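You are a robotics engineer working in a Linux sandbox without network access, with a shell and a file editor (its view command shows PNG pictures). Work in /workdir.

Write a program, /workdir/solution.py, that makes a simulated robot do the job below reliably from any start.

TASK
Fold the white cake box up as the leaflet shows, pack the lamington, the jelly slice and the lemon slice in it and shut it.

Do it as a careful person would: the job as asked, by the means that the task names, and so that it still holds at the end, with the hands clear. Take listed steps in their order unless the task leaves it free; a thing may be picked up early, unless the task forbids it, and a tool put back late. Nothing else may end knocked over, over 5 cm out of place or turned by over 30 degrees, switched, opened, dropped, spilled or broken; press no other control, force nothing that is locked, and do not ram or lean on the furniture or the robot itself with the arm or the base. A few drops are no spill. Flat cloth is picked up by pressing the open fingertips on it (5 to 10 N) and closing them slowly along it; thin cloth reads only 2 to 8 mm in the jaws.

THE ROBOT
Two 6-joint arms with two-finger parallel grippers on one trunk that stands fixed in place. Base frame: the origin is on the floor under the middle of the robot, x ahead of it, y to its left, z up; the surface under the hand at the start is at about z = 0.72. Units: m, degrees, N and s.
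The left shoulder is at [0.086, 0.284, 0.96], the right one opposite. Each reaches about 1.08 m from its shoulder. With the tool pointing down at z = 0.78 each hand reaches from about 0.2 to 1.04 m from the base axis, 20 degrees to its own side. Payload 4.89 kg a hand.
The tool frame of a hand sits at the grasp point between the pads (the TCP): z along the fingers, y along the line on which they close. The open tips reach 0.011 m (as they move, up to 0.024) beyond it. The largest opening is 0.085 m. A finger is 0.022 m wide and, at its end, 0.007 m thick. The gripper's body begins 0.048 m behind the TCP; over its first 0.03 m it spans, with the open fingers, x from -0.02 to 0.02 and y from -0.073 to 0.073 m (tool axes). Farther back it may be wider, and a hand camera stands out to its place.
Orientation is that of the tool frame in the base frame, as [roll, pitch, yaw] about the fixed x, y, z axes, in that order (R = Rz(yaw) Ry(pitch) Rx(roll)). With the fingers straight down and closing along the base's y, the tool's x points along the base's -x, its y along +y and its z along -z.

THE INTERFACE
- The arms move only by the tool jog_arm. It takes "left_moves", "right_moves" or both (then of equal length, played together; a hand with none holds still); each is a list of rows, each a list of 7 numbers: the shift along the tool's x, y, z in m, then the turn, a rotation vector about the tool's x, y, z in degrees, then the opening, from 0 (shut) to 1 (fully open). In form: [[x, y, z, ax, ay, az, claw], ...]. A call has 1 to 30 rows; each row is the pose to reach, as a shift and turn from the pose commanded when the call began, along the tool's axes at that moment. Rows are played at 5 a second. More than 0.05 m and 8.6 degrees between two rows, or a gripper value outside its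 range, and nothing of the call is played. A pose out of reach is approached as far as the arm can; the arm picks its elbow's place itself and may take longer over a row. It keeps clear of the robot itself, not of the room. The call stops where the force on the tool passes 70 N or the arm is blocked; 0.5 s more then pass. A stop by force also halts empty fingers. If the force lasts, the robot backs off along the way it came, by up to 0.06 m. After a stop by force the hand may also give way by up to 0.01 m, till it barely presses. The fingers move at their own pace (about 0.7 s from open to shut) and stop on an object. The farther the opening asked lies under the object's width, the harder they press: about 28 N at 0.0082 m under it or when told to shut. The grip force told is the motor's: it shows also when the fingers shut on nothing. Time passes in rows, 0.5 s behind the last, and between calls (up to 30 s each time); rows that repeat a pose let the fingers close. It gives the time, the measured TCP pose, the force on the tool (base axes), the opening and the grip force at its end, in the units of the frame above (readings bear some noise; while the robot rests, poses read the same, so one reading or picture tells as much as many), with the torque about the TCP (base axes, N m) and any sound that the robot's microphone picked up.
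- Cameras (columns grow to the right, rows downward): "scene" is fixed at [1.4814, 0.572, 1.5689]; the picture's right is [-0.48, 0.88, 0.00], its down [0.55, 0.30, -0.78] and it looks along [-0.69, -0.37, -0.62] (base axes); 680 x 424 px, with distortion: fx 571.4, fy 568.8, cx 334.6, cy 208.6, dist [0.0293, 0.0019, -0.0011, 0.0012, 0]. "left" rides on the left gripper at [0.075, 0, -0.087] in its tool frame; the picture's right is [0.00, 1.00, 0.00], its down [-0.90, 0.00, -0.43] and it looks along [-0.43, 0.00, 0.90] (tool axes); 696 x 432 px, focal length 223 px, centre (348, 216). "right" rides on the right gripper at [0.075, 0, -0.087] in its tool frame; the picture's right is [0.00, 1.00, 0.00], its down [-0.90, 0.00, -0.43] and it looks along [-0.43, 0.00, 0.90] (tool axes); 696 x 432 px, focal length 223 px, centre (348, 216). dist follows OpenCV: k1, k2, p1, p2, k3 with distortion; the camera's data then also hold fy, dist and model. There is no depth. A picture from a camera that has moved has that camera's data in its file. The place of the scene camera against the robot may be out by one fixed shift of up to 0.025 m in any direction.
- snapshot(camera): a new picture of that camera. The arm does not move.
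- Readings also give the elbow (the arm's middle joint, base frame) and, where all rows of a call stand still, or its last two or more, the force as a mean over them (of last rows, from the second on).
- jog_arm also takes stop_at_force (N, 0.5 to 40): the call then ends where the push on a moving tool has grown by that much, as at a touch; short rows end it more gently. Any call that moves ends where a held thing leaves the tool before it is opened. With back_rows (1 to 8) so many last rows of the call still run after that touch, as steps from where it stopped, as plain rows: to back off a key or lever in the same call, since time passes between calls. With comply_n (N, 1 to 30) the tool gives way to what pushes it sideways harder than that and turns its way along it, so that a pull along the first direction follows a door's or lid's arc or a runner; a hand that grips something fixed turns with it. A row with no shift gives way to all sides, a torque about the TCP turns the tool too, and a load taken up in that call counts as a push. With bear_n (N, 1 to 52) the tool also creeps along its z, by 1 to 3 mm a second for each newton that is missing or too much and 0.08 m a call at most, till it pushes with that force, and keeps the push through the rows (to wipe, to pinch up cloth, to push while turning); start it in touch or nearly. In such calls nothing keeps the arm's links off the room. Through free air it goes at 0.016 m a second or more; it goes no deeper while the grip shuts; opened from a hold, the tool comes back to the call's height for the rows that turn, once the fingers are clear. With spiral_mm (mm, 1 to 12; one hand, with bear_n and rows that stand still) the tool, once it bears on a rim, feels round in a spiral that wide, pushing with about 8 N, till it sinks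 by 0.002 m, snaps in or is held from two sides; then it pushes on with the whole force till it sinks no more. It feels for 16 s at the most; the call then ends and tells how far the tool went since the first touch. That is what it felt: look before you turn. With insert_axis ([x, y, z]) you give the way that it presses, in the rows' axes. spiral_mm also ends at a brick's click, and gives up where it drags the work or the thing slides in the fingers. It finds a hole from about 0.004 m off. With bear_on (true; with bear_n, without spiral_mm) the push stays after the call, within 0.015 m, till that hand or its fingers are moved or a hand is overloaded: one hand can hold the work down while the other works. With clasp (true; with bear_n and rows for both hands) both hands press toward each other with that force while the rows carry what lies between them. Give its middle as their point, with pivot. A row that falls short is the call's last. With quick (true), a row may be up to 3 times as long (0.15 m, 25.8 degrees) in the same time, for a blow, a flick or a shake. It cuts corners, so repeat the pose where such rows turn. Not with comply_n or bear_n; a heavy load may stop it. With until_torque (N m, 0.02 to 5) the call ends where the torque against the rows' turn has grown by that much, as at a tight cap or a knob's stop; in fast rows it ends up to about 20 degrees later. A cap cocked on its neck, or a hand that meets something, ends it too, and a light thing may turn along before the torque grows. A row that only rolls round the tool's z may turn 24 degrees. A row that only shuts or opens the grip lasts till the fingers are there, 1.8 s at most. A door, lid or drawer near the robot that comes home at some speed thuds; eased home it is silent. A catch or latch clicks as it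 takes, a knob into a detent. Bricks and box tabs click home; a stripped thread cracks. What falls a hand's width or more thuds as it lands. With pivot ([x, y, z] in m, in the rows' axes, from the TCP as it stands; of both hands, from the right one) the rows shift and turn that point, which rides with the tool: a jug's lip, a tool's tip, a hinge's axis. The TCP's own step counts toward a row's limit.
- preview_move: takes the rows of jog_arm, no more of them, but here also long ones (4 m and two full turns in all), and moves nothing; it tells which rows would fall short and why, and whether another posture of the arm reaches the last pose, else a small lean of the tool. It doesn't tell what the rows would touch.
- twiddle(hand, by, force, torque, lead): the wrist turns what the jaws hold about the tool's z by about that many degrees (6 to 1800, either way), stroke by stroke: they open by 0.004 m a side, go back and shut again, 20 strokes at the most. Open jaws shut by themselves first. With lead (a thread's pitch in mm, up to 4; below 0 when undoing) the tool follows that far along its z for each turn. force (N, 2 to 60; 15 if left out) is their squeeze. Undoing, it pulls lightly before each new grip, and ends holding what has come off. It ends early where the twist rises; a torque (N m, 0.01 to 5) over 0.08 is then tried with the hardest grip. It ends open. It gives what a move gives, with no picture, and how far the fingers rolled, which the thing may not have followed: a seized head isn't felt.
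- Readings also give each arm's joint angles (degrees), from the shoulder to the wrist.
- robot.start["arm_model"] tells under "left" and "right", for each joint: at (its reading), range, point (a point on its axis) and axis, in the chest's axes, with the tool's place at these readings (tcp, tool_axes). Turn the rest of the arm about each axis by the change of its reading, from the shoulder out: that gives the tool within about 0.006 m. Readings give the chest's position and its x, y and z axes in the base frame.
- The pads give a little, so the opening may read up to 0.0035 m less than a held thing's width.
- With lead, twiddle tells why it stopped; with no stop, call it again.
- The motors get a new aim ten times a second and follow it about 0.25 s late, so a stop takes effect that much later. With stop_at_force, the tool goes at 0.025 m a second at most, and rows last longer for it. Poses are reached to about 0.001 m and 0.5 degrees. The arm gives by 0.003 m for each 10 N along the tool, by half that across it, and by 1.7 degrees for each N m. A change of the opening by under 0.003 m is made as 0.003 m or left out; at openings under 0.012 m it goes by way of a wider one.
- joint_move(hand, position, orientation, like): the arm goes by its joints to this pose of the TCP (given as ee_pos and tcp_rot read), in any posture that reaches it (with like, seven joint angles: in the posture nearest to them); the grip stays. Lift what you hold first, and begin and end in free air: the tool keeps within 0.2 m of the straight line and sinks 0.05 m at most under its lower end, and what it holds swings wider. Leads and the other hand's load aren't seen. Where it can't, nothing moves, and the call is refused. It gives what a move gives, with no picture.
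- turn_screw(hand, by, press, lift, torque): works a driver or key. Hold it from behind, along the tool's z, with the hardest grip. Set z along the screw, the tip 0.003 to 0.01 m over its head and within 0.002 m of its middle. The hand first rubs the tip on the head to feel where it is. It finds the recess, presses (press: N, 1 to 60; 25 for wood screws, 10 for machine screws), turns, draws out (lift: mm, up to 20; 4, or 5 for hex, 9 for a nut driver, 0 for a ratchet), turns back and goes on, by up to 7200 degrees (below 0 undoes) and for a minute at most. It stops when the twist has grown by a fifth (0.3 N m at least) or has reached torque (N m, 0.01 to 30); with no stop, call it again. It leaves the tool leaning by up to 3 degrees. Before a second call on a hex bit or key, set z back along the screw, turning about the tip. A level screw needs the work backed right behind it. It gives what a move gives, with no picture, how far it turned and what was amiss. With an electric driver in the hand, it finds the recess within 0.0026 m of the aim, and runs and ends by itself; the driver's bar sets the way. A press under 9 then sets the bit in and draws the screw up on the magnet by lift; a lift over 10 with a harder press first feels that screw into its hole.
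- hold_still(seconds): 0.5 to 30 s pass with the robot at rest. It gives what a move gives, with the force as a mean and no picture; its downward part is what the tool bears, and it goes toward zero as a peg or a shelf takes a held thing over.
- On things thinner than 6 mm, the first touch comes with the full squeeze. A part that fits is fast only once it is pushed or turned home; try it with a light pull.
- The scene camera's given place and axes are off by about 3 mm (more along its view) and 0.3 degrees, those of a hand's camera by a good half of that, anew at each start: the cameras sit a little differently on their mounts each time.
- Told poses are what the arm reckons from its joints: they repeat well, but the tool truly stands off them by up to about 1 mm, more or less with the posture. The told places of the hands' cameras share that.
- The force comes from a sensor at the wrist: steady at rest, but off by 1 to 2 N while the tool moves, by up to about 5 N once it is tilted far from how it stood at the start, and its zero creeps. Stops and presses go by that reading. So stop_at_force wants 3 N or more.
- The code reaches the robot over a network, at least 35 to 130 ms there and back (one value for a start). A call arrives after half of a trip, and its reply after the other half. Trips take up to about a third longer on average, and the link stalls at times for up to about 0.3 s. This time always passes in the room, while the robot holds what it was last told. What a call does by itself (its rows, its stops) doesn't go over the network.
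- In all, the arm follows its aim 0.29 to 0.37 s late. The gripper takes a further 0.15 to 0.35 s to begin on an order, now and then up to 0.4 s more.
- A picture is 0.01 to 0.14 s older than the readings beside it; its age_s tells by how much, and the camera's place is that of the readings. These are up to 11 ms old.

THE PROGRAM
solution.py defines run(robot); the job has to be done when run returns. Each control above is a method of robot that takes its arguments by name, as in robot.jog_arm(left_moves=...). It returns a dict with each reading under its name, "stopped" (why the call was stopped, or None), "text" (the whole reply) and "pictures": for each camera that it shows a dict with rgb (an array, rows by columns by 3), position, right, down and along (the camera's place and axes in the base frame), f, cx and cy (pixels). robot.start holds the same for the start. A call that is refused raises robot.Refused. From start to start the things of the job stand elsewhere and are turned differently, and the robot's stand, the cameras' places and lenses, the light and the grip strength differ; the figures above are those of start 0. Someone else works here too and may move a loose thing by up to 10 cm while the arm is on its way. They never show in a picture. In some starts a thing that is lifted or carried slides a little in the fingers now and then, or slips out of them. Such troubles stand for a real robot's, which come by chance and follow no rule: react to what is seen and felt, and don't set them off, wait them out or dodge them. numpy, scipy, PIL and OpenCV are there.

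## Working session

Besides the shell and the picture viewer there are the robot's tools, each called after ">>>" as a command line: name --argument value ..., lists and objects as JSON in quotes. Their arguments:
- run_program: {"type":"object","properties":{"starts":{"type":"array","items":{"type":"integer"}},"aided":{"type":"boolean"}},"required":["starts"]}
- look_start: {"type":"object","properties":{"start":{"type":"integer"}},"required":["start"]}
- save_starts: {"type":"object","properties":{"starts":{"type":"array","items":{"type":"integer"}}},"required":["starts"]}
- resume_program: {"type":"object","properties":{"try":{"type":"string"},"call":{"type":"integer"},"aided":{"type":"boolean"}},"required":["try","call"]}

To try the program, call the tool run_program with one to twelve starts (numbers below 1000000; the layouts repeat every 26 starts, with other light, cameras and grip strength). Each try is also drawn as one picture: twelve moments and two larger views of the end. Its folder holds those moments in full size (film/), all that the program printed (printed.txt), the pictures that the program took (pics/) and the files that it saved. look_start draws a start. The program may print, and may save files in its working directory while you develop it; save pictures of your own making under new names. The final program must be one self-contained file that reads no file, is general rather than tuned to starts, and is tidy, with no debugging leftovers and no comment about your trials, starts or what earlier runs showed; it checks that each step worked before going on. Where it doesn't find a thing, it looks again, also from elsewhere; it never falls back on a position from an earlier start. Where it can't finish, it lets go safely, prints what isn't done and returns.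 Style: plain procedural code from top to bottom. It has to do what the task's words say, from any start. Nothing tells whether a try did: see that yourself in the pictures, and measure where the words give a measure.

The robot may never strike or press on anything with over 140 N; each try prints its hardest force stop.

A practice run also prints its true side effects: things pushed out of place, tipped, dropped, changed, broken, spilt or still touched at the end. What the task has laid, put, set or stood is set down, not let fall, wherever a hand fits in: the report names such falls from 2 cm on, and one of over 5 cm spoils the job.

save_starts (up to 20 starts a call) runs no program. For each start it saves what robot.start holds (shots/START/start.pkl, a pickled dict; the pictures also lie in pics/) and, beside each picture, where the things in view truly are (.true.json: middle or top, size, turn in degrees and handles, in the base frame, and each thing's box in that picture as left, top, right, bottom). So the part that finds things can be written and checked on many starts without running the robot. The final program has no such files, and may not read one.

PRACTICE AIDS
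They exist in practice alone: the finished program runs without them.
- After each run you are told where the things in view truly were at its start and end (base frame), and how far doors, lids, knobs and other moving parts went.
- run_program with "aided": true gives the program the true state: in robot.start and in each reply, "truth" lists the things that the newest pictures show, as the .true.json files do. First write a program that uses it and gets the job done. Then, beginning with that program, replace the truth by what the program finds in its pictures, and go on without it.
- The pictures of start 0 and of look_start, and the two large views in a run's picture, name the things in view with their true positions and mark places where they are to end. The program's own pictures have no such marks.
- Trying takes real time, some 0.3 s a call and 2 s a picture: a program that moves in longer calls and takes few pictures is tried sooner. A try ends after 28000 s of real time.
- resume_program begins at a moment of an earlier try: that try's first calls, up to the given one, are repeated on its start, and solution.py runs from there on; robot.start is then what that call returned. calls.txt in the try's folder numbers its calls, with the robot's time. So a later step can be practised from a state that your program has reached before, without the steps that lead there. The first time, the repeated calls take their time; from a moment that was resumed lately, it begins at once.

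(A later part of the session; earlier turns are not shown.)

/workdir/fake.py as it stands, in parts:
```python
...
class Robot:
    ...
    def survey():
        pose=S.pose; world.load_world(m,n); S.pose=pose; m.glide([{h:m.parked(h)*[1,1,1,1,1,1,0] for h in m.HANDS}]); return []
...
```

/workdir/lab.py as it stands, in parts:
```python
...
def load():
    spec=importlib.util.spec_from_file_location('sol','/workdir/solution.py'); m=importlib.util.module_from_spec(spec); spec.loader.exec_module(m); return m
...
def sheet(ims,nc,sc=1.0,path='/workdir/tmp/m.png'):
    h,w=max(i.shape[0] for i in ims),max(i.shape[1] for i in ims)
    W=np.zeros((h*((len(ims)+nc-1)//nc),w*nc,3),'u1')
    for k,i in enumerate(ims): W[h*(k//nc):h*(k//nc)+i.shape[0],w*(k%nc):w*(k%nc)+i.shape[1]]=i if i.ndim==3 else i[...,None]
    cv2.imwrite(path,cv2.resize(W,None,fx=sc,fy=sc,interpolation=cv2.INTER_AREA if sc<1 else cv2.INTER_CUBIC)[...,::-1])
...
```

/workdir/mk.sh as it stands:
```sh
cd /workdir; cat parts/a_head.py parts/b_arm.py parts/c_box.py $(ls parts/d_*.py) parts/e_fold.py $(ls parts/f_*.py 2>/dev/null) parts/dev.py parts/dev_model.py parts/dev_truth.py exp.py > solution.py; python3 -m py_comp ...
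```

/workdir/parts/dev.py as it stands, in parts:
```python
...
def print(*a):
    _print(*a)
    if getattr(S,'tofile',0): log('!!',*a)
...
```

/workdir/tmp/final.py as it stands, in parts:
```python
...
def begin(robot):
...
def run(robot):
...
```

```bash
cd /workdir && cat parts/f_pack.py parts/f_zmain.py; cat lab.py; cat tmp/failp.py; cat res.sh
```

```text
# ---------------------------------------------------------------- the cakes

CAKE_WIDTH = BLOCKS[CAKES[0]][1]
GRIP, NOTCH = CAKE_WIDTH - 3, 3.1    # the gap that holds a cake with 2 to 3 N, and the least step that the fingers make
CAKE_LEANS, CAKE_SKEWS = range(-48, 49, 6), range(-40, 41, 10)
# The fingers need room beside each cake, so the first goes crosswise and the others side by side behind it.
SLOTS = dict(zip(CAKES, ([(31, 0, 90), (31, 28, 90), (31, -28, 90)], [(-34, 31, 0)], [(-34, -31, 0)])))
ANY_SLOT = [(a, b, 0) for a in (-34, 0, 34) for b in range(-48, 49, 12)]
ANY_SLOT += [(b, a, 90) for a, b, _ in ANY_SLOT]


def cake_span(skew):
    """The gap at which pads that stand this much askew touch a cake."""
    return CAKE_WIDTH / cosd(skew) + 22 * np.abs(np.tan(np.radians(skew)))


def astride(hand, places, base, skews, slack, touched):
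    """Poses with the fingers astride a cake at one of these places, with their lean, skew, room and place."""
    number, flip, skew, lean = np.array(list(itertools.product(range(len(places)), (0, 180), skews, CAKE_LEANS))).T
    places = np.array(places)[number]
    yaw = places[:, 2] + flip + skew
    ahead = np.stack([cosd(yaw), sind(yaw), 0 * yaw], 1)
    tips = places * [1, 1, 0] + np.outer(base + 6 + 11 * np.abs(sind(lean)), UP) - 10 * sind(lean)[:, None] * ahead
    poses = pose_at(tips, yaw, lean[:, None] * ahead, CAKE_WIDTH / JAW, place=(0, 0, 0))
    poses[:, 6] = np.minimum((cake_span(skew) + slack) / JAW, 1)
    arm = arm_spheres(hand, np.stack([poses, raised(poses, 120)], 1).reshape(-1, 7))
    room = np.min([room_clearance(arm, touched), clearance(arm, standing_card()) + 8, clearance(arm, packed_cakes()) + 3], 0)
    return SimpleNamespace(poses=poses, leans=lean, skews=skew, room=room.reshape(-1, 2).min(1), places=places)


def packed_cakes():
    """A search tree of the tops of the cakes in the box."""
    tops = [to_base(to_base(block_top(name), place) - S.table * UP) for name, place in S.packed.items()]
    return cKDTree(np.vstack(tops)) if tops else None


def best_transfer(name, picks, slots, enough):
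    """The best way of taking a cake to one of these slots (in the box frame), as far as they are free."""
    frame = (*to_base((-2, 0, 0))[:2], S.box[2])
    places = np.array([(*to_base((x, y, 0), frame)[:2], frame[2] + yaw) for x, y, yaw in slots])
    if S.packed:
        places = places[packed_cakes().query(placed(block_top(name), places))[0].min(1) > 7]
    best = SimpleNamespace(score=-1000)
    for hand, pick in picks.items():
        if len(places) and pick.room.max() > -6:
            drop = astride(hand, places, CARD + 1, (0,), 7, ())
            tilt = np.abs(pick.leans[:, None] - drop.leans)
            ease = pick.room.clip(max=20) - 0.1 * np.abs(pick.leans) - 0.4 * np.abs(pick.skews)
            score = 4 + drop.room.clip(max=7) + (ease[:, None] - 0.4 * tilt if enough == np.inf else 0)
            score = np.where((pick.room[:, None] > -6) & (drop.room > 0) & (tilt < 25), score, -1000)
            i, j = np.unravel_index(score.argmax(), score.shape)
            if score[i, j] > best.score:
                best = SimpleNamespace(score=score[i, j], name=name, hand=hand, pick=pick.poses[i], drop=drop.poses[j],
                                       slot=drop.places[j], lean=pick.leans[i], skew=pick.skews[i])
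    return best


def packing_plan(_, enough=np.inf):
    """How to take the next cake and where to set it down, in a layout that suits all the cakes left; None if there is none."""
    names = [name for name in CAKES if name not in S.packed]
    picks = {name: {hand: astride(hand, [S.blocks[name][0]], S.blocks[name][1], CAKE_SKEWS, 14, (name, "board")) for hand in HANDS}
             for name in names}
    plans = []
    for turn in range(0, 360, 90):
        slots = {name: [(*(turn_about(UP, turn) @ [x, y, 0])[:2], yaw + turn) for x, y, yaw in SLOTS[name]] for name in names}
        layout = [best_transfer(name, picks[name], slots[name], enough) for name in names]
        layout[0].score = min(transfer.score for transfer in layout)
        plans.append(layout[0])
    best = max(plans, key=lambda plan: plan.score)
    if best.score == -1000 and S.packed:
        best = best_transfer(names[0], picks[names[0]], ANY_SLOT, enough)
    return best if best.score > -1000 else None


def with_gap(pose, gap):
    return np.array([*pose[:6], gap / JAW])


def feels_cake(hand):
    """Whether the fingers press on something; the force is so small that it takes a few readings to tell."""
    forces = []
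    for _ in range(4):
        dwell(0.5)
        forces.append(S.last[hand + "_gripper_force"])
    note("  grip", gap_of(hand), forces)
    return np.mean(forces) > 0.75


def holds_cake(hand):
    """Whether the fingers hold a cake, if need be after closing by one more step, which does not crush it yet."""
    if feels_cake(hand):
        return True
    stroke(hand, [with_gap(S.pose[hand], GRIP - NOTCH)] * 3)
    return feels_cake(hand)


def take_cake(hand, name, pick, skew):
    """Come down astride a cake and close the fingers step by step, till they hold it without denting it."""
    glide([{hand: drawn_back(pick, 55)}], speed=20.0)
    if stroke(hand, [pick], step=4.0, stop_at_force=4):
        raise Failed(f"the fingers met something at the {name}")
    for gap in np.arange(GRIP, cake_span(skew) + 4, NOTCH)[::-1]:
        stroke(hand, [with_gap(pick, gap)] * 3)
    if not holds_cake(hand):
        raise Failed(f"the {name} was not between the fingers")
    S.carrier = hand
    del S.obstacles[name]


def carry(hand, goal, lean):
    """Lift the cake no higher than the card on its way asks, and bring it over the goal."""
    card = standing_card()
    way = np.linspace(S.pose[hand][:2], goal[:2], 20)
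    near = np.linalg.norm(card.data[:, None, :2] - way, axis=2).min(1) < 70
    height = max(card.data[near, 2].max(initial=0) - S.table, WALL + CARD) + 45 + 20 * abs(sind(lean))
    for _ in range(5):
        try:
            glide([{hand: overhead(hand, S.pose[hand], height)}], speed=20.0)
            travel({hand: [*raised(goal, height)[:6], S.pose[hand][6]]}, height, speed=25.0)
            arrived = True
        except Loose:
            arrived = False
        if not holds_cake(hand):
            raise Failed("the cake slipped out of the fingers")
        if arrived:
            return
    raise Failed("the cake does not sit safely in the fingers")


def set_down(hand, pose):
    """Lower the cake and let go of it, unless it meets something on the way."""
    grip = S.pose[hand][6]
    stroke(hand, [[*raised(pose, S.pose[hand][2] - S.table)[:6], grip]])
    for above, step in ((10, 4.0), (0, 2.0)):
        stopped = stroke(hand, [[*pose[:6] + [0, 0, above, 0, 0, 0], grip]], step, stop_at_force=5)
        if stopped:
            break
    note("  set down", stopped, force(hand), S.pose[hand][2] - pose[2])
    if S.pose[hand][2] > pose[2] + 14:
        raise Failed("the cake did not get down")
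    stroke(hand, [with_gap(S.pose[hand], max(gap_of(hand), CAKE_WIDTH - 3) + 10)] * 4)
    S.carrier = None
    glide([{hand: raised(S.pose[hand], 150)}], speed=20.0)


def count_as_packed(name):
    """Count a cake as packed if it lies on the box's floor, clear of where the wings and the flap will come down."""
    place = np.array([*to_box([*S.blocks[name][0][:2], 0])[:2], S.blocks[name][0][2] - S.box[2]])
    if np.abs(to_base(block_top(name), place)[:, :2] + [3, 0]).max() < 75:
        S.packed[name] = place
        note_obstacles()


def pack_cake(step):
    """Take the next cake gently by its long sides and set it down in the box."""
    for _ in range(5):
        plan = make_room(step)
        name, hand, planned = plan.name, plan.hand, S.blocks[plan.name][0]
        note(name, round(plan.score), hand, "slot", to_box([*plan.slot[:2], 0]).round(), "lean", plan.lean, "skew", plan.skew)
        travel({hand: overhead(hand, drawn_back(plan.pick, 100), 105), other(hand): parked(other(hand))})
        if see_cake(name, [hand]) and apart(planned, S.blocks[name][0]) < 15:
            break
        find_cakes()
    else:
        raise Failed(f"the {name} could not be reached")
    pick, box = shifted(plan.pick, planned, S.blocks[name][0]), S.box
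    take_cake(hand, name, pick, plan.skew)
    try:
        carry(hand, plan.drop, plan.lean)
        if not (see_box(HANDS) or see_box(CAMERAS)) or apart(box, S.box) > 15:
            raise Failed("the box was not where it had been")
        set_down(hand, shifted(plan.drop, box, S.box))
        S.blocks[name] = plan.slot + S.box - box, CARD
    except Failed as trouble:
        print(f"{name}: {trouble}")
        if holds_cake(hand):
            carry(hand, pick, plan.lean)
            set_down(hand, pick)
        else:
            S.blocks[name] = np.array([*S.pose[hand][:2], planned[2]]), 0
            clear_hands()
        find_box()
    if not see_cake(name, [hand], 20, 0.6):
        find_cake(name)
    count_as_packed(name)


# ---------------------------------------------------------------- the leaflet's steps

def two_handed(job, work, after, need, outcomes=None):
    """A step: its planner and its worker, how the creases should and may stand after it, and the fold that is good enough."""
    outcomes = outcomes or [{next(iter(after)): fold} for fold in range(-8, 125, 4)]
    return SimpleNamespace(plan=lambda name, enough=np.inf: choose_hands(job(name), enough), work=work, after=after,
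                           outcomes=outcomes, need=need)


STEPS = {
    **{f"{side} side": two_handed(flat_job, fold_flat_panel, {f"{side} side": 84, f"{side} front ear": -9, f"{side} back ear": -9}, 78)
       for side in SIDE.values()},
    **{name: two_handed(ear_job, fold_ear, {name: 88}, 78 if "front" in name else 85) for name in EARS},
    "front wall": two_handed(roll_job, roll_front_wall, TRAY, 85, [TRAY, *UNROLLED]),
    **{name: two_handed(flat_job, fold_flat_panel, {name: 92}, 87) for name in ("left wing", "right wing")},
    "flap": two_handed(flat_job, fold_flat_panel, {"flap": 66}, 55),
    "back wall": two_handed(raising_job, raise_back_wall, {"back wall": 36}, 22),
    "cakes": SimpleNamespace(plan=packing_plan, work=pack_cake, after={}),
    "lid": two_handed(shutting_job, shut_lid, SHUT, 89, [SHUT, *AJAR]),
}


def is_done(name):
    return len(S.packed) == len(CAKES) if name == "cakes" else S.folds.get(name, 0) >= STEPS[name].need


def clear_hands():
    """Open the fingers a little, lift both hands off whatever they touch and park them."""
    let_go()
    S.carrier = None
    for hand in HANDS:
        S.pose[hand] = measured_pose(hand)
        gap = gap_of(hand)
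        if S.pose[hand][2] < S.table + S.over and 1.5 < gap < 45:
            stroke(hand, [with_gap(S.pose[hand], max(gap + 10, 26))] * 4)
    above = {hand: overhead(hand, S.pose[hand], S.over) for hand in HANDS}
    room = mutual_clearance(*arms_along(S.pose, [above]))
    if room.min() >= min(room[0], 0):
        glide([above], speed=15.0)
    travel({hand: parked(hand) for hand in HANDS})


def recover(trouble, panel):
    """After a mishap, clear the hands and see how the box stands; tell whether that could be done."""
    for _ in range(3):
        print(trouble)
        try:
            clear_hands()
            find_box(panel)
            return True
        except Failed as more:
            trouble = more
    return False


def begin(robot):
    S.robot, S.last, S.table = robot, robot.start, 720.0
    S.mounts = {camera: np.zeros(6) for camera in CAMERAS}
    S.obstacles, S.folds, S.packed = {}, {}, {}
    S.corners = np.array([[0, -1000], [1500, 1000]])
    S.holding = S.carrier = None
    read_arm_model(robot.start)
    S.pose = {hand: np.array([0, 0, 0, 0, 0, 0, 1.0]) for hand in HANDS}
    S.pose = {hand: measured_pose(hand) for hand in HANDS}
    set_folds({})


def do_steps():
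    """Do the steps in their order, each again till it is seen to have worked."""
    for name, step in STEPS.items():
        for _ in range(9 if name == "cakes" else 4):
            if is_done(name):
                break
            checkpoint(name)
            try:
                step.work(name)
            except Failed as trouble:
                if not recover(f"{name}: {trouble}", name if name in PANELS else None):
                    raise
        if not is_done(name):
            raise Failed(f"{name} did not come right")


def run(robot):
    begin(robot)
    try:
        if not (calibrate_close(survey()) or calibrate_close([])):
            raise Failed("the blank could not be made out from close by")
        do_steps()
        print("The box is folded, packed and shut.")
    except Failed as trouble:
        print(f"Stopped: {trouble}. Not done: {', '.join(name for name in STEPS if not is_done(name))}.")
    try:
        clear_hands()
    except Failed as trouble:
        print(f"The hands are not clear: {trouble}.")
# offline access to kept pictures
import pickle,glob,cv2,numpy as np,importlib.util
def load():
    spec=importlib.util.spec_from_file_location('sol','/workdir/solution.py'); m=importlib.util.module_from_spec(spec); spec.loader.exec_module(m); return m
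def recs(run):
    out=[]
    for f in sorted(glob.glob(f'/workdir/runs/{run}/keep*.pkl')):
        r=pickle.load(open(f,'rb'))
        for p in r['pics'].values(): p['rgb']=cv2.imdecode(p['rgb'],1)
        out.append(r)
    return out
def sheet(ims,nc,sc=1.0,path='/workdir/tmp/m.png'):
    h,w=max(i.shape[0] for i in ims),max(i.shape[1] for i in ims)
    W=np.zeros((h*((len(ims)+nc-1)//nc),w*nc,3),'u1')
    for k,i in enumerate(ims): W[h*(k//nc):h*(k//nc)+i.shape[0],w*(k%nc):w*(k%nc)+i.shape[1]]=i if i.ndim==3 else i[...,None]
    cv2.imwrite(path,cv2.resize(W,None,fx=sc,fy=sc,interpolation=cv2.INTER_AREA if sc<1 else cv2.INTER_CUBIC)[...,::-1])
STARTS=[0,1,3,4,7,8,9,11,13,15,21,22]
def setup(m,n):
    S=m.S; m.read_arm_model(pickle.load(open(f'/workdir/shots/{n%26}/start.pkl','rb')))
    S.table=720.0; S.folds={}; S.obstacles={}; S.mounts={c:np.zeros(6) for c in m.CAMERAS}; S.T={}; S.fresh=set()
def views(m,R,tags=None):
    out=[]
    for r in R:
        if tags is None or r['tag'] in tags:
            m.S.pose=r['pose']; out+=[m.make_view(c,p) for c,p in r['pics'].items()]
    return out
def truth(m,R):
    S=m.S; S.T={}
    for r in R:
        for T in r['truth'].values():
            for t in T: S.T[m.short(t['name'])]=t
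    S.fresh=set(S.T); return m.truth_box()
def draw(m,view,f=None,sc=1):
    im=view.rgb.copy(); im[~view.free]=im[~view.free]*0.5+[0,0,70]; im=cv2.resize(im.clip(0,255).astype('u1'),None,fx=sc,fy=sc,interpolation=cv2.INTER_CUBIC)
    if f is not None:
        for p,h in zip(f.pixels[f.shows],f.hit[f.shows]): cv2.circle(im,tuple((((p+0.5)*sc-0.5)*16).round().astype(int)),20,(0,255,0) if h else (255,0,255),-1,shift=4)
    return im
def rec(run,k):
    r=pickle.load(open(f'/workdir/runs/{run}/keep{k:03d}.pkl','rb'))
    for p in r['pics'].values(): p['rgb']=cv2.imdecode(p['rgb'],1)
    return r
def restore(m,run,*ks):
    """state as at picture ks[0]; views of pictures ks"""
    S=m.S; R=[rec(run,k) for k in ks]; vars(S).update(R[0]['state']); S.T=R[-1]['T']; S.last={'time_s':R[0]['time']}; S.kept=ks[-1]
    S.fresh={m.short(t['name']) for r in R for T in r['truth'].values() for t in T}; S.obstacles={}
    if hasattr(S,'blocks'): m.note_obstacles()
    pics={c:p for r in R for c,p in r['pics'].items()}
    class Rb:
        def snapshot(s,camera): return {'pictures':pics}
    S.robot=Rb()
    return m.look(list(pics))
def true_state(m):
    S=m.S; S.box=m.truth_box(); S.folds={k:v['now'] for k,v in S.T.items() if 'now' in v and k in m.PANELS}
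import sys; sys.path.insert(0,'/workdir')
import fake,lab,importlib.util,numpy as np
spec=importlib.util.spec_from_file_location('fin','/workdir/tmp/final.py'); m=importlib.util.module_from_spec(spec); spec.loader.exec_module(m)
# blind robot: grey pictures only
r=fake.Robot(0)
def snapshot(camera):
    p=dict(r.start['pictures'][camera]); p['rgb']=np.random.default_rng(0).integers(60,70,p['rgb'].shape).astype('u1'); return {'pictures':{camera:p}}
r.snapshot=snapshot
m.run(r); print(r.calls)
# usage: sh res.sh RUN CALL [extra python]  -> solution.py resumes there; no args -> plain
cd /workdir
if [ -z "$1" ]; then : > exp.py; else
python3 - "$@" <<'PY'
import sys,base64,zlib
b=base64.b64encode(zlib.compress(open(f'runs/{sys.argv[1]}/ck{int(sys.argv[2]):03d}.pkl','rb').read())).decode()
open('exp.py','w').write(f"_run=run\ndef run(robot):\n    resume(robot,'{b}')\n    {sys.argv[3] if len(sys.argv)>3 else 'pass'}\n    _run(robot)\n")
PY
fi
sh mk.sh
```

```bash
cd /workdir && cat parts/d_eyes.py; ls runs/049_start115/pics | head -100; cat runs/049_start115/printed.txt
```

```text
# ---------------------------------------------------------------- pictures

BLOOM = 0.45         # pixels by which a white face seems to outgrow its edge


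def make_view(camera, picture):
    """A picture with its camera, a measure of how much each pixel looks like card, and a mask of the robot."""
    rgb = picture["rgb"].astype(np.float32)
    red, green, blue = cv2.split(cv2.GaussianBlur(rgb, (0, 0), 0.7))
    view = SimpleNamespace(
        camera=camera, rgb=rgb, position=1000 * np.array(picture["position"]),
        axes=np.array([picture["right"], picture["down"], picture["along"]]),
        focal=np.array([picture["f"], picture.get("fy", picture["f"])]), centre=np.array([picture["cx"], picture["cy"]]),
        dist=picture.get("dist", [0.0] * 5), light=green + blue, pale=np.log((green + blue + 20) * (green + 10) / (red + 10)))
    view.free = ~robot_mask(view)
    grey = (red < 1.25 * green) & (blue > 0.68 * green) & (blue < 1.35 * green)
    view.white = np.where(grey & (green > 0.42 * np.percentile(green[view.free], 98)), 1, -1).astype(np.float32) * view.free
    return view


def robot_mask(view):
    height, width = view.light.shape
    pixels = np.stack(np.meshgrid(np.arange(2, width, 4), np.arange(2, height, 4)), -1)
    rays = np.concatenate([(pixels - view.centre) / view.focal, np.ones((*pixels.shape[:2], 1))], -1) @ view.axes
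    rays /= np.linalg.norm(rays, axis=-1, keepdims=True)
    covered = np.zeros(rays.shape[:2], bool)
    for hand in HANDS:
        arm = arm_spheres(hand, S.pose[hand])
        first = HAND_SPHERES if hand == view.camera else 0
        centres, radii = arm.centres[0, first:] - view.position, arm.radii[first:] + (25 if view.camera == "scene" else 5)
        along = rays @ centres.T
        covered |= ((along > 0) & ((centres ** 2).sum(1) - along ** 2 < radii ** 2)).any(-1)
    covered = cv2.resize(covered.astype(np.uint8), (width, height), interpolation=cv2.INTER_NEAREST)
    if view.camera != "scene":
        grip = S.pose[view.camera][6]
        notch, top = (0, -0.08) if view.camera == S.carrier else (max(0.3 * grip - 0.03, 0), 0.05)
        fingers = both_halves([(top + 2.2 * notch, 0), (top, notch), (top, 0.13 + 0.4 * grip), (0.83, 1.6), (1.2, 1.6)])
        cv2.fillPoly(covered, [(np.fliplr(fingers) * view.focal + view.centre).astype(np.int32)], 1)
    return covered > 0


def eye(view):
    """The camera's place and axes, corrected for the way it sits on its mount."""
    mount = S.mounts[view.camera]
    return view.position + mount[:3] @ view.axes, turn_about(mount[3:], 1).T @ view.axes


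def project(view, points):
    """The pixels of points of the base frame; what lies behind the camera lands far outside the picture."""
    position, axes = eye(view)
    x, y, depth = np.moveaxis((points - position) @ axes.T, -1, 0)
    x, y = x / np.maximum(depth, 1.0), y / np.maximum(depth, 1.0)
    if any(view.dist):
        k1, k2, p1, p2, k3 = view.dist
        square = np.minimum(x * x + y * y, 2.0)
        radial = 1 + square * (k1 + square * (k2 + square * k3))
        x, y = x * radial + 2 * p1 * x * y + p2 * (square + 2 * x * x), y * radial + 2 * p2 * x * y + p1 * (square + 2 * y * y)
    return np.stack([np.where(depth > 1.0, x, 50.0), y], -1) * view.focal + view.centre - 0.5


def sample(image, pixels):
    """The image's values at these pixels (rows of them), and zero outside it."""
    if not pixels.size:
        return np.zeros(pixels.shape[:-1] + image.shape[2:])
    return cv2.remap(np.asarray(image, np.float32), pixels.astype(np.float32), None, cv2.INTER_LINEAR)


def placed(points, places):
    """Points of a thing, for each of many places (x, y, yaw) of it on the table."""
    cos, sin = cosd(places[:, 2:]), sind(places[:, 2:])
    x, y, z = points.T
    return np.stack([places[:, :1] + cos * x - sin * y, places[:, 1:2] + sin * x + cos * y, S.table + z + 0 * cos], -1)


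def place_grid(middle, reach, step):
    return np.stack(np.meshgrid(*[np.arange(-r, r + s / 2, s) + m for m, r, s in zip(middle, reach, step)]), -1).reshape(-1, 3)


def best_place(probes, places):
    """The place at which most probes agree; a probe is a view, an image of it, points of a thing and their weights."""
    score = np.zeros(len(places))
    for view, image, points, weights in probes:
        for k in range(0, len(places), 8000):
            score[k:k + 8000] += sample(image, project(view, placed(points, places[k:k + 8000]))) @ weights
    return places[score.argmax()], score.max()


def fit_edges(views, shape, values, spread, searches=(12, 6, 4, 4)):
    """Adjust values (with this prior spread) till the white edges of a shape lie on those in the pictures.

    shape(values) gives a function that lists the edges for a view: points, outward steps and, if asked, which show.
    Gives the values and, for each view, which of its edge points show and which were found.
    """
    start, values, spread = np.array(values, float), np.array(values, float), np.array(spread, float)
    for search in searches:
        edges, found = shape(values), []
        for view in views:
            points, outward, shows = edges(view, True)
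            pixels = project(view, points)
            normals = edge_normals(view, points, outward, pixels)
            offsets, seen = find_edges(view, pixels, normals, search, shows)
            slack = 1.2 + 1.2 * view.focal[0] / np.linalg.norm(points - view.position, axis=1)
            found.append(SimpleNamespace(pixels=pixels, normals=normals, offsets=offsets, slack=slack,
                                         shows=seen, hit=np.isfinite(offsets)))
        slopes = []
        for k, step in enumerate(0.02 * np.minimum(spread, 10)):
            edges = shape(values + step * (np.arange(len(values)) == k))
            slopes.append(np.concatenate([((project(view, edges(view, False)[0][f.hit]) - f.pixels[f.hit]) * f.normals[f.hit]).sum(1)
                                          for view, f in zip(views, found)]) / step)
        slopes, offsets = np.transpose(slopes), np.concatenate([f.offsets[f.hit] for f in found])
        change = np.zeros(len(values))
        for scale in np.geomspace(search, max(search / 8, 1.0), 8):
            weights = 1 / (1 + ((offsets - slopes @ change) / scale) ** 2) ** 2
            normal = slopes.T @ (slopes * weights[:, None]) + np.diag(spread ** -2)
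            change = np.linalg.solve(normal, slopes.T @ (weights * offsets) + (start - values) / spread ** 2)
        values += change
    shape(values)
    for f in found:
        f.hit = np.abs(np.nan_to_num(f.offsets, nan=np.inf)) < f.slack
    return values, found


def edge_normals(view, points, outward, pixels):
    """In the picture, the unit vectors that point out across edges; outward holds each edge's direction and its outside."""
    along = project(view, points + outward[:, 0]) - pixels
    normals = along[:, ::-1] * [1, -1] / np.maximum(np.linalg.norm(along, axis=1, keepdims=True), 1e-9)
    return normals * np.sign(((project(view, points + outward[:, 1]) - pixels) * normals).sum(1, keepdims=True))


def find_edges(view, pixels, normals, search, shows):
    """How far along each normal the picture steps from card to something else (or NaN), and which could be looked at."""
    ticks = np.arange(-search - 3, search + 3.1, 0.5)
    line = pixels[:, None] + normals[:, None] * ticks[:, None]
    seen = shows & (sample(view.free, line[:, np.abs(ticks) <= 4]).min(1, initial=1) > 0.99)
    sideways = normals[:, None, ::-1] * [1.2, -1.2]
    pale, light = (sum(sample(image, line + k * sideways) for k in (-1, 0, 1)) / 3 for image in (view.pale, view.light))
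    drop = (pale[:, :-4] - pale[:, 4:]) * (sample(view.free, line[:, 4:]) > 0.99)
    peak = (drop[:, 4:-4] * (1 - 0.5 * np.abs(ticks[6:-6]) / search)).argmax(1) + 6
    rows = np.arange(len(pixels))[:, None]
    around = peak[:, None] + np.arange(-4, 5)
    fall = np.maximum(light[rows, around - 1] - light[rows, around + 1], 0) ** 2 + 1e-6
    offsets = (fall * ticks[around]).sum(1) / fall.sum(1) - BLOOM
    return np.where(seen & (drop[rows[:, 0], peak - 2] > 0.15), offsets, np.nan), seen


# ---------------------------------------------------------------- seeing the box

def outline_points(outline, pitch):
    """Points along an outline, each with the direction of its edge and the outward one."""
    outline = np.array(outline, float)
    turn = np.sign(cv2.contourArea(outline.astype(np.float32), oriented=True))
    rows = []
    for a, b in zip(outline, np.roll(outline, -1, 0)):
        length = np.linalg.norm(b - a)
        count, (x, y) = int(length / pitch), (b - a) / length
        rows += [[(*(a + (b - a) * (k + 1) / (count + 1)), 0), (x, y, 0), (turn * y, -turn * x, 0)] for k in range(count)]
    return np.array(rows)


def blank_chart():
    """The flat blank at a pixel per mm, each panel with its number, and the edge points of each panel."""
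    chart = np.full((700, 700), -1, np.int32)
    for number, (_, _, _, outline) in enumerate(PANELS.values()):
        cv2.fillPoly(chart, [np.round(16 * (np.array(outline) + 350)).astype(np.int32)], number, shift=4)
    edges = {}
    for name, (_, _, _, outline) in PANELS.items():
        rows = outline_points(outline, 7.0)
        beyond = np.round(rows[:, 0] + 1.4 * rows[:, 2] + 350).astype(int)
        edges[name] = rows, chart[beyond[:, 1], beyond[:, 0]] >= 0
    return chart, edges


CHART, PANEL_EDGES = blank_chart()
EDGE_CREASE = np.concatenate([crease for _, crease in PANEL_EDGES.values()])
EDGE_OF_LID = np.concatenate([np.full(len(rows), name == "lid") for name, (rows, _) in PANEL_EDGES.items()])


def first_card(frames, position, points):
    """How far the first card lies along the lines from a place through points, as a share of their length."""
    nearest = np.full(len(points), np.inf)
    for number, (turn, shift) in enumerate(frames):
        origin, rays = (position - shift) @ turn, (points - position) @ turn
        for depth in (0, CARD):
            share = (depth - origin[2]) / np.where(np.abs(rays[:, 2]) < 1e-6, 1e-6, rays[:, 2])
            spot = np.clip(np.round(origin[:2] + share[:, None] * rays[:, :2] + 350), 0, 699).astype(int)
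            nearest = np.where((share > 0) & (CHART[spot[:, 1], spot[:, 0]] == number), np.minimum(nearest, share), nearest)
    return nearest


def box_edges(place, folds):
    """The function that lists the edges of the box's white faces for a view."""
    frames = [panel_frame(name, folds) for name in PANELS]
    frames = [(turn_about(UP, place[2]) @ turn, to_base(shift, place)) for turn, shift in frames]
    rows = np.concatenate([PANEL_EDGES[name][0] @ turn.T for name, (turn, _) in zip(PANELS, frames)])
    counts = [len(PANEL_EDGES[name][0]) for name in PANELS]
    normal = np.repeat([turn[:, 2] for turn, _ in frames], counts, 0)
    middle = rows[:, 0] + np.repeat([shift for _, shift in frames], counts, 0) + normal * CARD / 2

    def edges(view, test):
        position = eye(view)[0]
        distance = np.linalg.norm(position - middle, axis=1, keepdims=True)
        sight = (position - middle) / distance
        facing = (sight * normal).sum(1, keepdims=True)
        across = np.cross(rows[:, 1], sight)
        across *= np.sign((across * rows[:, 2]).sum(1, keepdims=True)) / np.linalg.norm(across, axis=1, keepdims=True)
        points = middle + CARD / 2 * np.where(EDGE_CREASE[:, None], across, normal * np.sign(facing))
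        if not test:
            return points, None, None
        pixel = distance / view.focal[0]
        own_depth = 5 / np.maximum(np.abs(facing[:, 0]), 0.3) / distance[:, 0]
        open_view = first_card(frames, position, points - 1.5 * across) > 1 - own_depth
        behind = first_card(frames, position, points + (1 + 1.5 * pixel) * across)
        rim = ~EDGE_CREASE & (CARD * (sight * rows[:, 2]).sum(1) > 0.9 * pixel[:, 0]) & (behind > 1 - 1 / distance[:, 0])
        if folds.get("lid", 0) > 70:        # the dark gap round a shut lid shows better than the rims beside it
            rim = EDGE_OF_LID & ((sight * rows[:, 2]).sum(1) < 0.3)
        return points, np.stack([rows[:, 1], across], 1), open_view & (np.abs(facing[:, 0]) > 0.12) & (np.isinf(behind) | rim)
    return edges


def box_probes(views, gap):
    """Probes for the box as it is thought to stand: card just inside its outline, none just outside."""
    edges, probes = box_edges(S.box, S.folds), []
    for view in views:
        points, outward, shows = edges(view, True)
        points, across = points[shows][::3], outward[shows][::3, 1]
        pairs = to_box(np.vstack([points - gap * across, points + gap * across]))
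        probes.append((view, view.white, pairs, np.repeat([1, -1], len(points))))
    return probes


def blank_probes(views, gap):
    """Probes for the flat blank, this far inside and outside its outline."""
    rows = np.concatenate([rows for rows, _ in PANEL_EDGES.values()])[~EDGE_CREASE][::4]
    points = np.vstack([rows[:, 0] - gap * rows[:, 2], rows[:, 0] + gap * rows[:, 2]]) + CARD * UP
    on_card = CHART[(points[:, 1] + 350).astype(int), (points[:, 0] + 350).astype(int).clip(0)] >= 0
    return [(view, view.white, points, np.where(on_card, 1 / on_card.mean(), -1 / (1 - on_card.mean()))) for view in views]


def search_blank(views):
    """The place of the flat blank, anywhere before the robot; end for end it looks much alike, so both ways are tried."""
    place, _ = best_place(blank_probes(views, 18), place_grid((675, 0, 0), (400, 475, 176), (25, 25, 8)))
    turned = (*to_base((NOSE_X - FLAP + HALF_X + WALL + TOP + INNER, 0, 0), place)[:2], place[2] + 180)
    places = np.vstack([place_grid(middle, (40, 40, 8), (5, 5, 1)) for middle in (place, turned)])
    return best_place(blank_probes(views, 8), places)[0]


def swinging(panel):
    """Which edge points move when this panel is folded."""
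    before, after = (np.concatenate([on_panel(name, rows[:, 0, :2], {**S.folds, panel: fold})
                                     for name, (rows, _) in PANEL_EDGES.items()]) for fold in (0, 10))
    return np.linalg.norm(after - before, axis=1) > 3


def share_found(found, meant=True):
    """Of the edge points that should show, or some of them: the share that was found, and their number."""
    shows = sum(np.sum(f.shows & meant) for f in found)
    return sum(np.sum(f.hit & meant) for f in found) / max(shows, 1), shows


def calibrate(views):
    """Fit the flat blank's place and the mounts of the cameras to pictures from many sides."""
    def shape(values):
        S.box, S.mounts = values[:3], dict(zip(CAMERAS, values[3:].reshape(3, 6)))
        return box_edges(S.box, S.folds)

    spread = [30, 30, 10] + [1.5, 1.5, 2, 0.15, 0.15, 0.15] * 2 + [15, 15, 15, 0.3, 0.3, 0.3]
    return fit_edges(views, shape, [*S.box] + [0] * 18, spread, (16, 10, 6, 4, 4))[1]


def fit_box(views, searches):
    """Fit the box's place and the folds of the panels that stand free."""
    names = [name for name, fold in S.folds.items() if abs(fold) > 2 and not (name in TRAY and is_done("front wall"))]

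    def shape(values):
        S.box = values[:3]
        S.folds.update(zip(names, values[3:]))
        return box_edges(S.box, S.folds)

    return fit_edges(views, shape, [*S.box, *(S.folds[name] for name in names)], [3, 3, 1] + [3] * len(names), searches)[1]


def support(views, change):
    """How well the pictures agree with the box after this change of its folds."""
    edges, total = box_edges(S.box, {**S.folds, **change}), 0.0
    for view in views:
        points, outward, shows = edges(view, True)
        pixels = project(view, points)
        offsets, seen = find_edges(view, pixels, edge_normals(view, points, outward, pixels), 4, shows)
        total += np.nansum(np.maximum(1 - (offsets / 3.5) ** 2, 0)) - 0.4 * seen.sum()
    return total
000_left.json
000_left.png
000_right.json
000_right.png
000_scene.json
000_scene.png
003_left.json
003_left.png
004_right.json
004_right.png
007_left.json
007_left.png
008_right.json
008_right.png
011_left.json
011_left.png
012_right.json
012_right.png
014_left.json
014_left.png
015_right.json
015_right.png
018_scene.json
018_scene.png
021_left.json
021_left.png
022_right.json
022_right.png
024_left.json
024_left.png
025_right.json
025_right.png
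028_left.json
028_left.png
029_right.json
029_right.png
031_left.json
031_left.png
032_right.json
032_right.png
035_scene.json
035_scene.png
038_left.json
038_left.png
039_right.json
039_right.png
041_left.json
041_left.png
042_right.json
042_right.png
045_left.json
045_left.png
046_right.json
046_right.png
048_left.json
048_left.png
049_right.json
049_right.png
052_scene.json
052_scene.png
055_left.json
055_left.png
056_right.json
056_right.png
058_left.json
058_left.png
059_right.json
059_right.png
062_left.json
062_left.png
063_right.json
063_right.png
065_left.json
065_left.png
066_right.json
066_right.png
069_scene.json
069_scene.png
Stopped: the blank, the leaflet and the cakes were not all found. Not done: left side, right side, left front ear, right front ear, left back ear, right back ear, front wall, left wing, right wing, flap, back wall, cakes, lid.
```

```bash
cd /workdir && cat fake.py | head -80; cat parts/dev.py; cat runs/049_start115/pics/003_left.json; head -30 runs/049_start115/calls.txt | cut -c1-200
```

```text
# dry run of solution.py against a perfect kinematic robot (no contacts, no vision)
import pickle,json,sys,time,io,contextlib,numpy as np,lab,world
from scipy.spatial.transform import Rotation as R
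from multiprocessing import Pool
class Robot:
    Refused=Exception
    def __init__(s,n):
        s.start=pickle.load(open(f'shots/{n}/start.pkl','rb')); s.r=dict(s.start); s.r['text']='time_s'; s.calls=0; s.pics=0
    def jog_arm(s,**k):
        s.calls+=1; s.r['stopped']=None
        for h in ('left','right'):
            if h+'_moves' in k:
                rows=np.array(k[h+'_moves']); assert len(rows)<=30
                d=np.diff(np.vstack([np.zeros(7),rows]),axis=0); assert np.linalg.norm(d[:,:3],axis=1).max()<0.05,d
                q=R.from_rotvec(np.vstack([np.zeros(3),rows[:,3:6]]),degrees=True); assert np.degrees((q[:-1].inv()*q[1:]).magnitude()).max()<8.6
                A=R.from_euler('xyz',s.r[h+'_tcp_rot'],degrees=True); row=rows[-1].copy()
                if k.get('stop_at_force')==4 and row[6]==0: row[:3]*=0.5; s.r['stopped']='touch'
                s.r[h+'_ee_pos']=list(np.array(s.r[h+'_ee_pos'])+A.apply(row[:3])); s.r[h+'_tcp_rot']=list((A*R.from_rotvec(row[3:6],degrees=True)).as_euler('xyz',degrees=True)); s.r[h+'_width']=max(row[6]*0.085,0.0033); s.r[h+'_gripper_force']=3
        s.r['time_s']+=0.5+0.2*len(rows)
        return dict(s.r)
    def hold_still(s,seconds): s.r['time_s']+=seconds; return dict(s.r)
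def pair(A):
    a,b=A; d=np.linalg.norm(a.centres[:,:,None]-b.centres[:,None],axis=3)-a.radii[:,None]-b.radii
    return tuple(int(x) for x in np.unravel_index(d.argmin(),d.shape))+(len(d),)
def one(n):
    m=lab.load(); S=m.S; r=Robot(n); t=time.time()
    m.lift_edge=lambda hand,name,width,skew,**k: m.glide([{hand:m.pad_poses(name,skew)(width+8,9)}])
    def survey():
        pose=S.pose; world.load_world(m,n); S.pose=pose; m.glide([{h:m.parked(h)*[1,1,1,1,1,1,0] for h in m.HANDS}]); return []
    def look(cams): r.pics+=len(cams); return [m.SimpleNamespace(camera=c) for c in cams]
    play=m.play; low={}
    def spy(rows,**o):
        count=max(len(p) for p in rows.values())
        A=[m.arm_spheres(h,np.array([*rows[h],*[rows[h][-1]]*(count-len(rows[h]))]) if h in rows else np.repeat(S.pose[h][None],count,0)) for h in m.HANDS]
        for k,v in (('mut',m.mutual_clearance(*A).min()),('leaf',min(m.clearance(a,S.obstacles.get('leaflet')).min() for a in A)),('spare',min(a.spare.min() for a in A))):
            if v<low.get(k,(99,))[0]: low[k]=(round(float(v)),round(r.r['time_s']),'/'.join(f.name for f in __import__('traceback').extract_stack()[-5:-1]) if v<2 else '',pair(A) if k=='mut' and v<2 else '')
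        return play(rows,**o)
    m.play=spy
    S.nock=1; m.survey=survey; m.look=look; m.place_box=lambda *a:True; m.calibrate=lambda v:0; m.share_found=lambda f:(1,100); m.see_cake=lambda *a:True; m.rolled_home=lambda *a:True
    out=io.StringIO()
    with contextlib.redirect_stdout(out): m.run(r)
    open(f'tmp/fake{n}.txt','w').write(out.getvalue())
    keys=('better','dip','Stopped',': ')
    return f"== {n} calls {r.calls} pics {r.pics} sim {r.r['time_s']:.0f} cpu {time.time()-t:.0f} {low}\n"+'\n'.join('   '+l for l in out.getvalue().split('\n') if any(k in l for k in keys) and not ('dip' in l and float(l.split()[3])<5))
if __name__=='__main__':
    for l in Pool(2).imap(one,[int(a) for a in sys.argv[1:]] or world.LAYOUTS): print(l,flush=True)


# ---------------------------------------------------------------- dev only
import pickle, time
np.set_printoptions(precision=1, suppress=True, linewidth=200)
_print=print
def wrap(a): return (a+180.)%360.-180.
def log(*a):
    if getattr(S,'tofile',0):
        with open('log.txt','a') as f: _print(*a,file=f)
    else: _print(*a)
def print(*a):
    _print(*a)
    if getattr(S,'tofile',0): log('!!',*a)
def note(*a):
    log(f"{S.last['time_s']:.0f}", *[round(x,1) if isinstance(x,float) else x for x in a])
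def short(n):
    n=n.replace('white cake box','').strip().replace('lid wing','wing').replace('lid flap','flap') or 'box'
    return n.replace('left','@').replace('right','left').replace('@','right')
def trace(r=None):
    r=r or S.last
    for t in r.get('truth',[]): S.T[short(t['name'])]=dict(t,time=r.get('time_s'))
    S.fresh={short(t['name']) for t in r.get('truth',[])}
    extra=[l[:160] for l in r['text'].split('\n') if not l.startswith(('left_','right_','chest','time_s','left joints','right joints','truth','stops so far')) and 'as much as was asked' not in l]
    if extra and 'left_ee_pos' in r: log('   >>',extra)
def truth_folds():
    ab=lambda k:''.join(w[0] for w in k.split()).upper() if ' ' in k else k
    b=truth_box(); d=to_box([b[0],b[1],0])
    return f"box({d[0]:.1f},{d[1]:.1f},{b[2]-S.box[2]:.1f}){'' if 'box' in S.fresh else '?'} "+' '.join(f"{ab(k)}={v['now']:.0f}{'' if k in S.fresh else '?'}" for k,v in sorted(S.T.items()) if 'now' in v and abs(v['now'])>1.5 and ab(k) not in getattr(S,'mute',()))
def snap(c,name=None):
    r=S.robot.snapshot(camera=c); trace(r)
    if name: pickle.dump(r,open(name+'.pkl','wb'))
    return r['pictures'][c]
def truth_box():
    b=S.T['box']; c=1000*np.array(b['centre'][:2]); yaw=b['yaw']-90
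    P,Q=[[0,0]],[c]
    for n in PANELS:
        if n in S.fresh and n in S.T and PANELS[n][0]=='floor':
            P.append(PANELS[n][1]); Q.append(1000*np.array(S.T[n]['pivot'][:2]))
    P,Q=np.array(P,float),np.array(Q)
    f=lambda v:np.r_[(P@turn_about(UP,v[2])[:2,:2].T+v[:2]-Q).ravel(),(v[2]-yaw)*1.0]
    return optimize.least_squares(f,[*c,yaw]).x
def truth_leaflet():
    t=S.T.get('cake box leaflet')
    S.obstacles={}
    if not t: return
    n=heading(t['yaw']-90); u=np.cross(UP,n); c=1000*np.array([*t['centre'][:2],0.72])
    S.obstacles['leaflet']=cKDTree([c+u*a+n*(96-134*s)+UP*265*s for a in np.linspace(-210,210,29) for s in np.linspace(0,1,21)])
    if 'lamington' in S.T and 'lemon slice' in S.T:
        a,b=(1000*np.array(S.T[k]['centre']) for k in ('lamington','lemon slice')); c=(a+b)/2; c[2]=720; u=heading(bearing(a-b)); v=np.cross(UP,u)
        S.obstacles['board']=cKDTree([c+u*i+v*j+UP*10 for i in np.linspace(-120,120,25) for j in np.linspace(-50,50,11)]+[c+u*i+v*j+UP*36 for i in np.linspace(-95,95,20) for j in np.linspace(-35,35,8)])
def keep(tag,cams):
    """dev: save pictures with everything needed offline"""
    S.kept=getattr(S,'kept',0)+1
    rec=dict(tag=tag,last={k:v for k,v in S.last.items() if k not in('pictures','truth')},pose={h:S.pose[h].copy() for h in HANDS},folds=dict(S.folds),box=np.array(getattr(S,'box',[0,0,0])),pics={},truth={})
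    for c in cams:
        r=S.robot.snapshot(camera=c); trace(r); p=dict(r['pictures'][c]); p['rgb']=cv2.imencode('.png',p['rgb'])[1]; rec['pics'][c]=p; rec['truth'][c]=r.get('truth',[])
    pickle.dump(rec,open(f'keep{S.kept:03d}.pkl','wb'))
{"position": [0.3739, 0.2601, 1.1467], "right": [-0.0021, 1.0, -0.0021], "down": [0.9022, 0.0029, 0.4312], "along": [0.4312, -0.0009, -0.9022], "f": 222.7, "cx": 348.0, "cy": 216.0, "age_s": 0.116}1 1.7 s jog_arm
2 4.0 s jog_arm
3 4.0 s snapshot
4 4.1 s snapshot
5 7.8 s jog_arm
6 7.9 s snapshot
7 8.0 s snapshot
8 13.9 s jog_arm
9 14.0 s snapshot
10 14.1 s snapshot
11 17.8 s jog_arm
12 17.8 s snapshot
13 17.9 s snapshot
14 20.6 s jog_arm
15 20.7 s snapshot
16 40.1 s jog_arm
17 40.1 s snapshot
18 40.2 s snapshot
19 44.9 s jog_arm
20 45.0 s snapshot
21 45.1 s snapshot
22 48.8 s jog_arm
23 48.8 s snapshot
24 48.9 s snapshot
25 51.4 s jog_arm
26 51.5 s snapshot
27 51.6 s snapshot
28 55.3 s jog_arm
29 55.3 s snapshot
30 72.8 s jog_arm
```

```bash
cd /workdir && python3 - <<'E'
import cv2,glob,lab
fs=sorted(glob.glob('runs/049_start115/pics/*.png'))[3:12]
lab.sheet([cv2.imread(f)[...,::-1] for f in fs],3,0.9)
E
```

```text
(no output)
```

View /workdir/tmp/m.png

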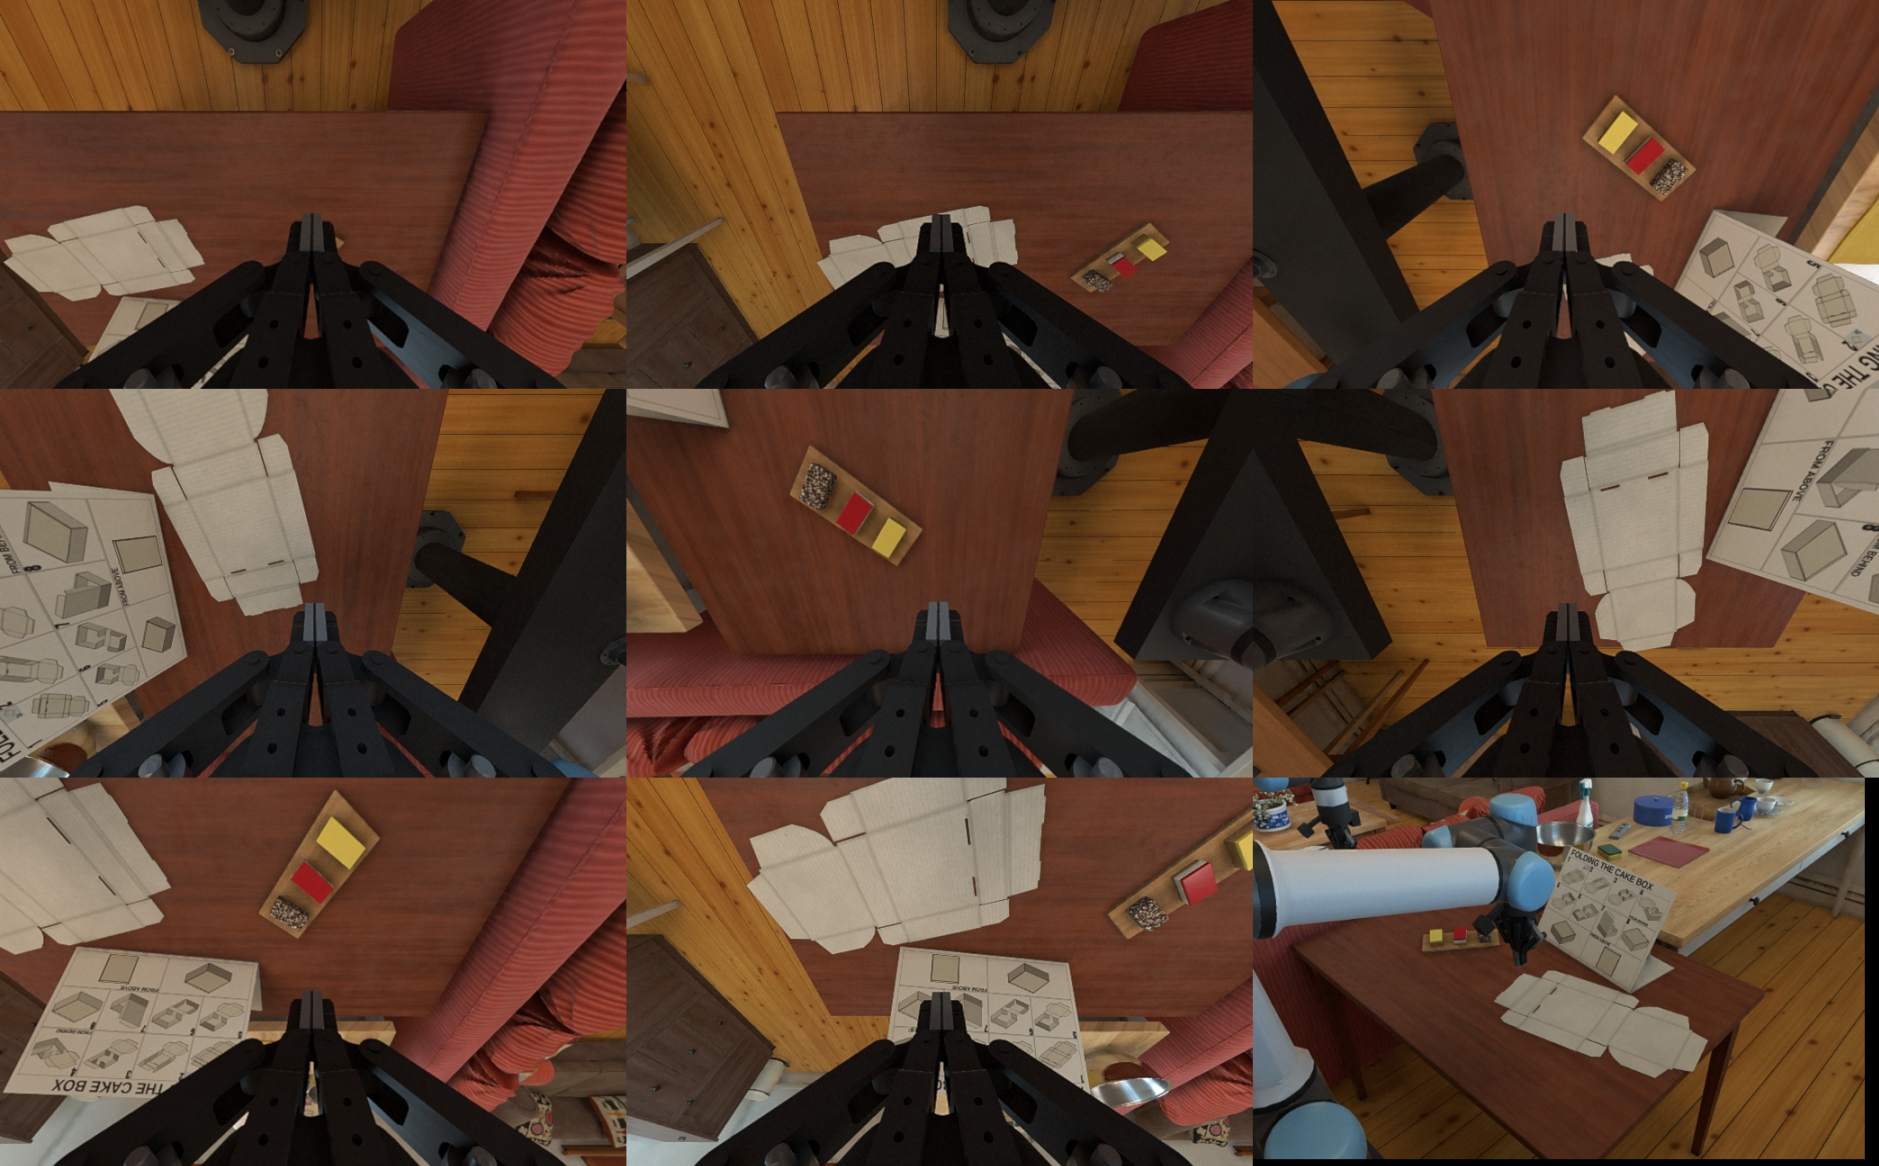

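```bash
cd /workdir && sh res.sh >/dev/null 2>&1; cat > tmp/replay.py <<'E'
# replay the survey of a recorded try: python3 tmp/replay.py RUN [round]
import sys,glob,json,os; sys.path.insert(0,'/workdir')
import fake,lab,cv2,numpy as np
def picture(f):
    p=json.load(open(f[:-4]+'.json')); p['rgb']=cv2.imread(f)[...,::-1].copy(); return p
def robot(run):
    n=int(run.split('start')[1]); r=fake.Robot(n%26)
    fs=[f for f in sorted(glob.glob(f'runs/{run}/pics/*.png'),key=lambda f:int(os.path.basename(f).split('_')[0])) if not os.path.basename(f).startswith('000')]
    def snapshot(camera):
        f=fs.pop(0); assert camera in f,(camera,f); return {'pictures':{camera:picture(f)},'text':'time_s','time_s':0}
    r.snapshot=snapshot
    return r
if __name__=='__main__':
    m=lab.load(); r=robot(sys.argv[1]); m.begin(r)
    for k in ('search_blank','share_found','search_leaflet','search_block','find_table'):
        def spy(*a,f=getattr(m,k),k=k):
            o=f(*a); print(k,a[0] if isinstance(a[0],str) else '',o); return o
        setattr(m,k,spy)
    try: m.survey()
    except m.Failed as e: print(e)
E
OMP_NUM_THREADS=1 python3 tmp/replay.py 049_start115 2>&1 | tail -40
```

```text
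search_blank  [ 770. -255.  104.]
share_found  (np.float64(0.9967248908296943), np.int64(916))
find_table  [[ 400. -580.]
 [1200.  600.]]
search_leaflet  (array([1048.5, -127. ,  173.5]), np.int64(210))
search_block board (array([775.5, 228.5,  52.5]), np.float32(1.0))
search_block lamington (array([837.5, 189.5,  57.5]), np.float32(0.58543134))
search_block jelly slice (array([777. , 229. ,  49.5]), np.float32(1.0))
search_block lemon slice (array([718.5, 271.5,  53.5]), np.float32(1.0))
search_blank  [ 765. -250.  103.]
share_found  (np.float64(1.0), np.int64(887))
find_table  [[ 410. -580.]
 [1200.  600.]]
search_leaflet  (array([1049. , -127.8,  173.3]), np.int64(201))
search_block board (array([776. , 230. ,  52.5]), np.float32(0.984456))
search_block lamington (array([830. , 183. ,  53.5]), np.float32(0.48037076))
search_block jelly slice (array([776.5, 229.5,  49.5]), np.float32(1.0))
search_block lemon slice (array([717. , 277. ,  54.5]), np.float32(1.0))
search_blank  [ 765. -255.  104.]
share_found  (np.float64(0.9967320261437909), np.int64(918))
find_table  [[ 400. -580.]
 [1200.  600.]]
search_leaflet  (array([1048.8, -127.1,  173.5]), np.int64(209))
search_block board (array([775.5, 228.5,  52.5]), np.float32(1.0))
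search_block lamington (array([832. , 181.5,  55.5]), np.float32(0.5175653))
search_block jelly slice (array([777. , 228.5,  49.5]), np.float32(1.0))
search_block lemon slice (array([721. , 274.5,  54.5]), np.float32(1.0))
search_blank  [ 765. -250.  103.]
share_found  (np.float64(1.0), np.int64(885))
find_table  [[ 410. -580.]
 [1200.  600.]]
search_leaflet  (array([1049.1, -127.9,  173.3]), np.int64(200))
search_block board (array([776. , 230. ,  52.5]), np.float32(0.9764307))
search_block lamington (array([830. , 183. ,  53.5]), np.float32(0.49408558))
search_block jelly slice (array([776.5, 229.5,  49.5]), np.float32(1.0))
search_block lemon slice (array([717. , 277. ,  55.5]), np.float32(1.0))
the blank, the leaflet and the cakes were not all found
```

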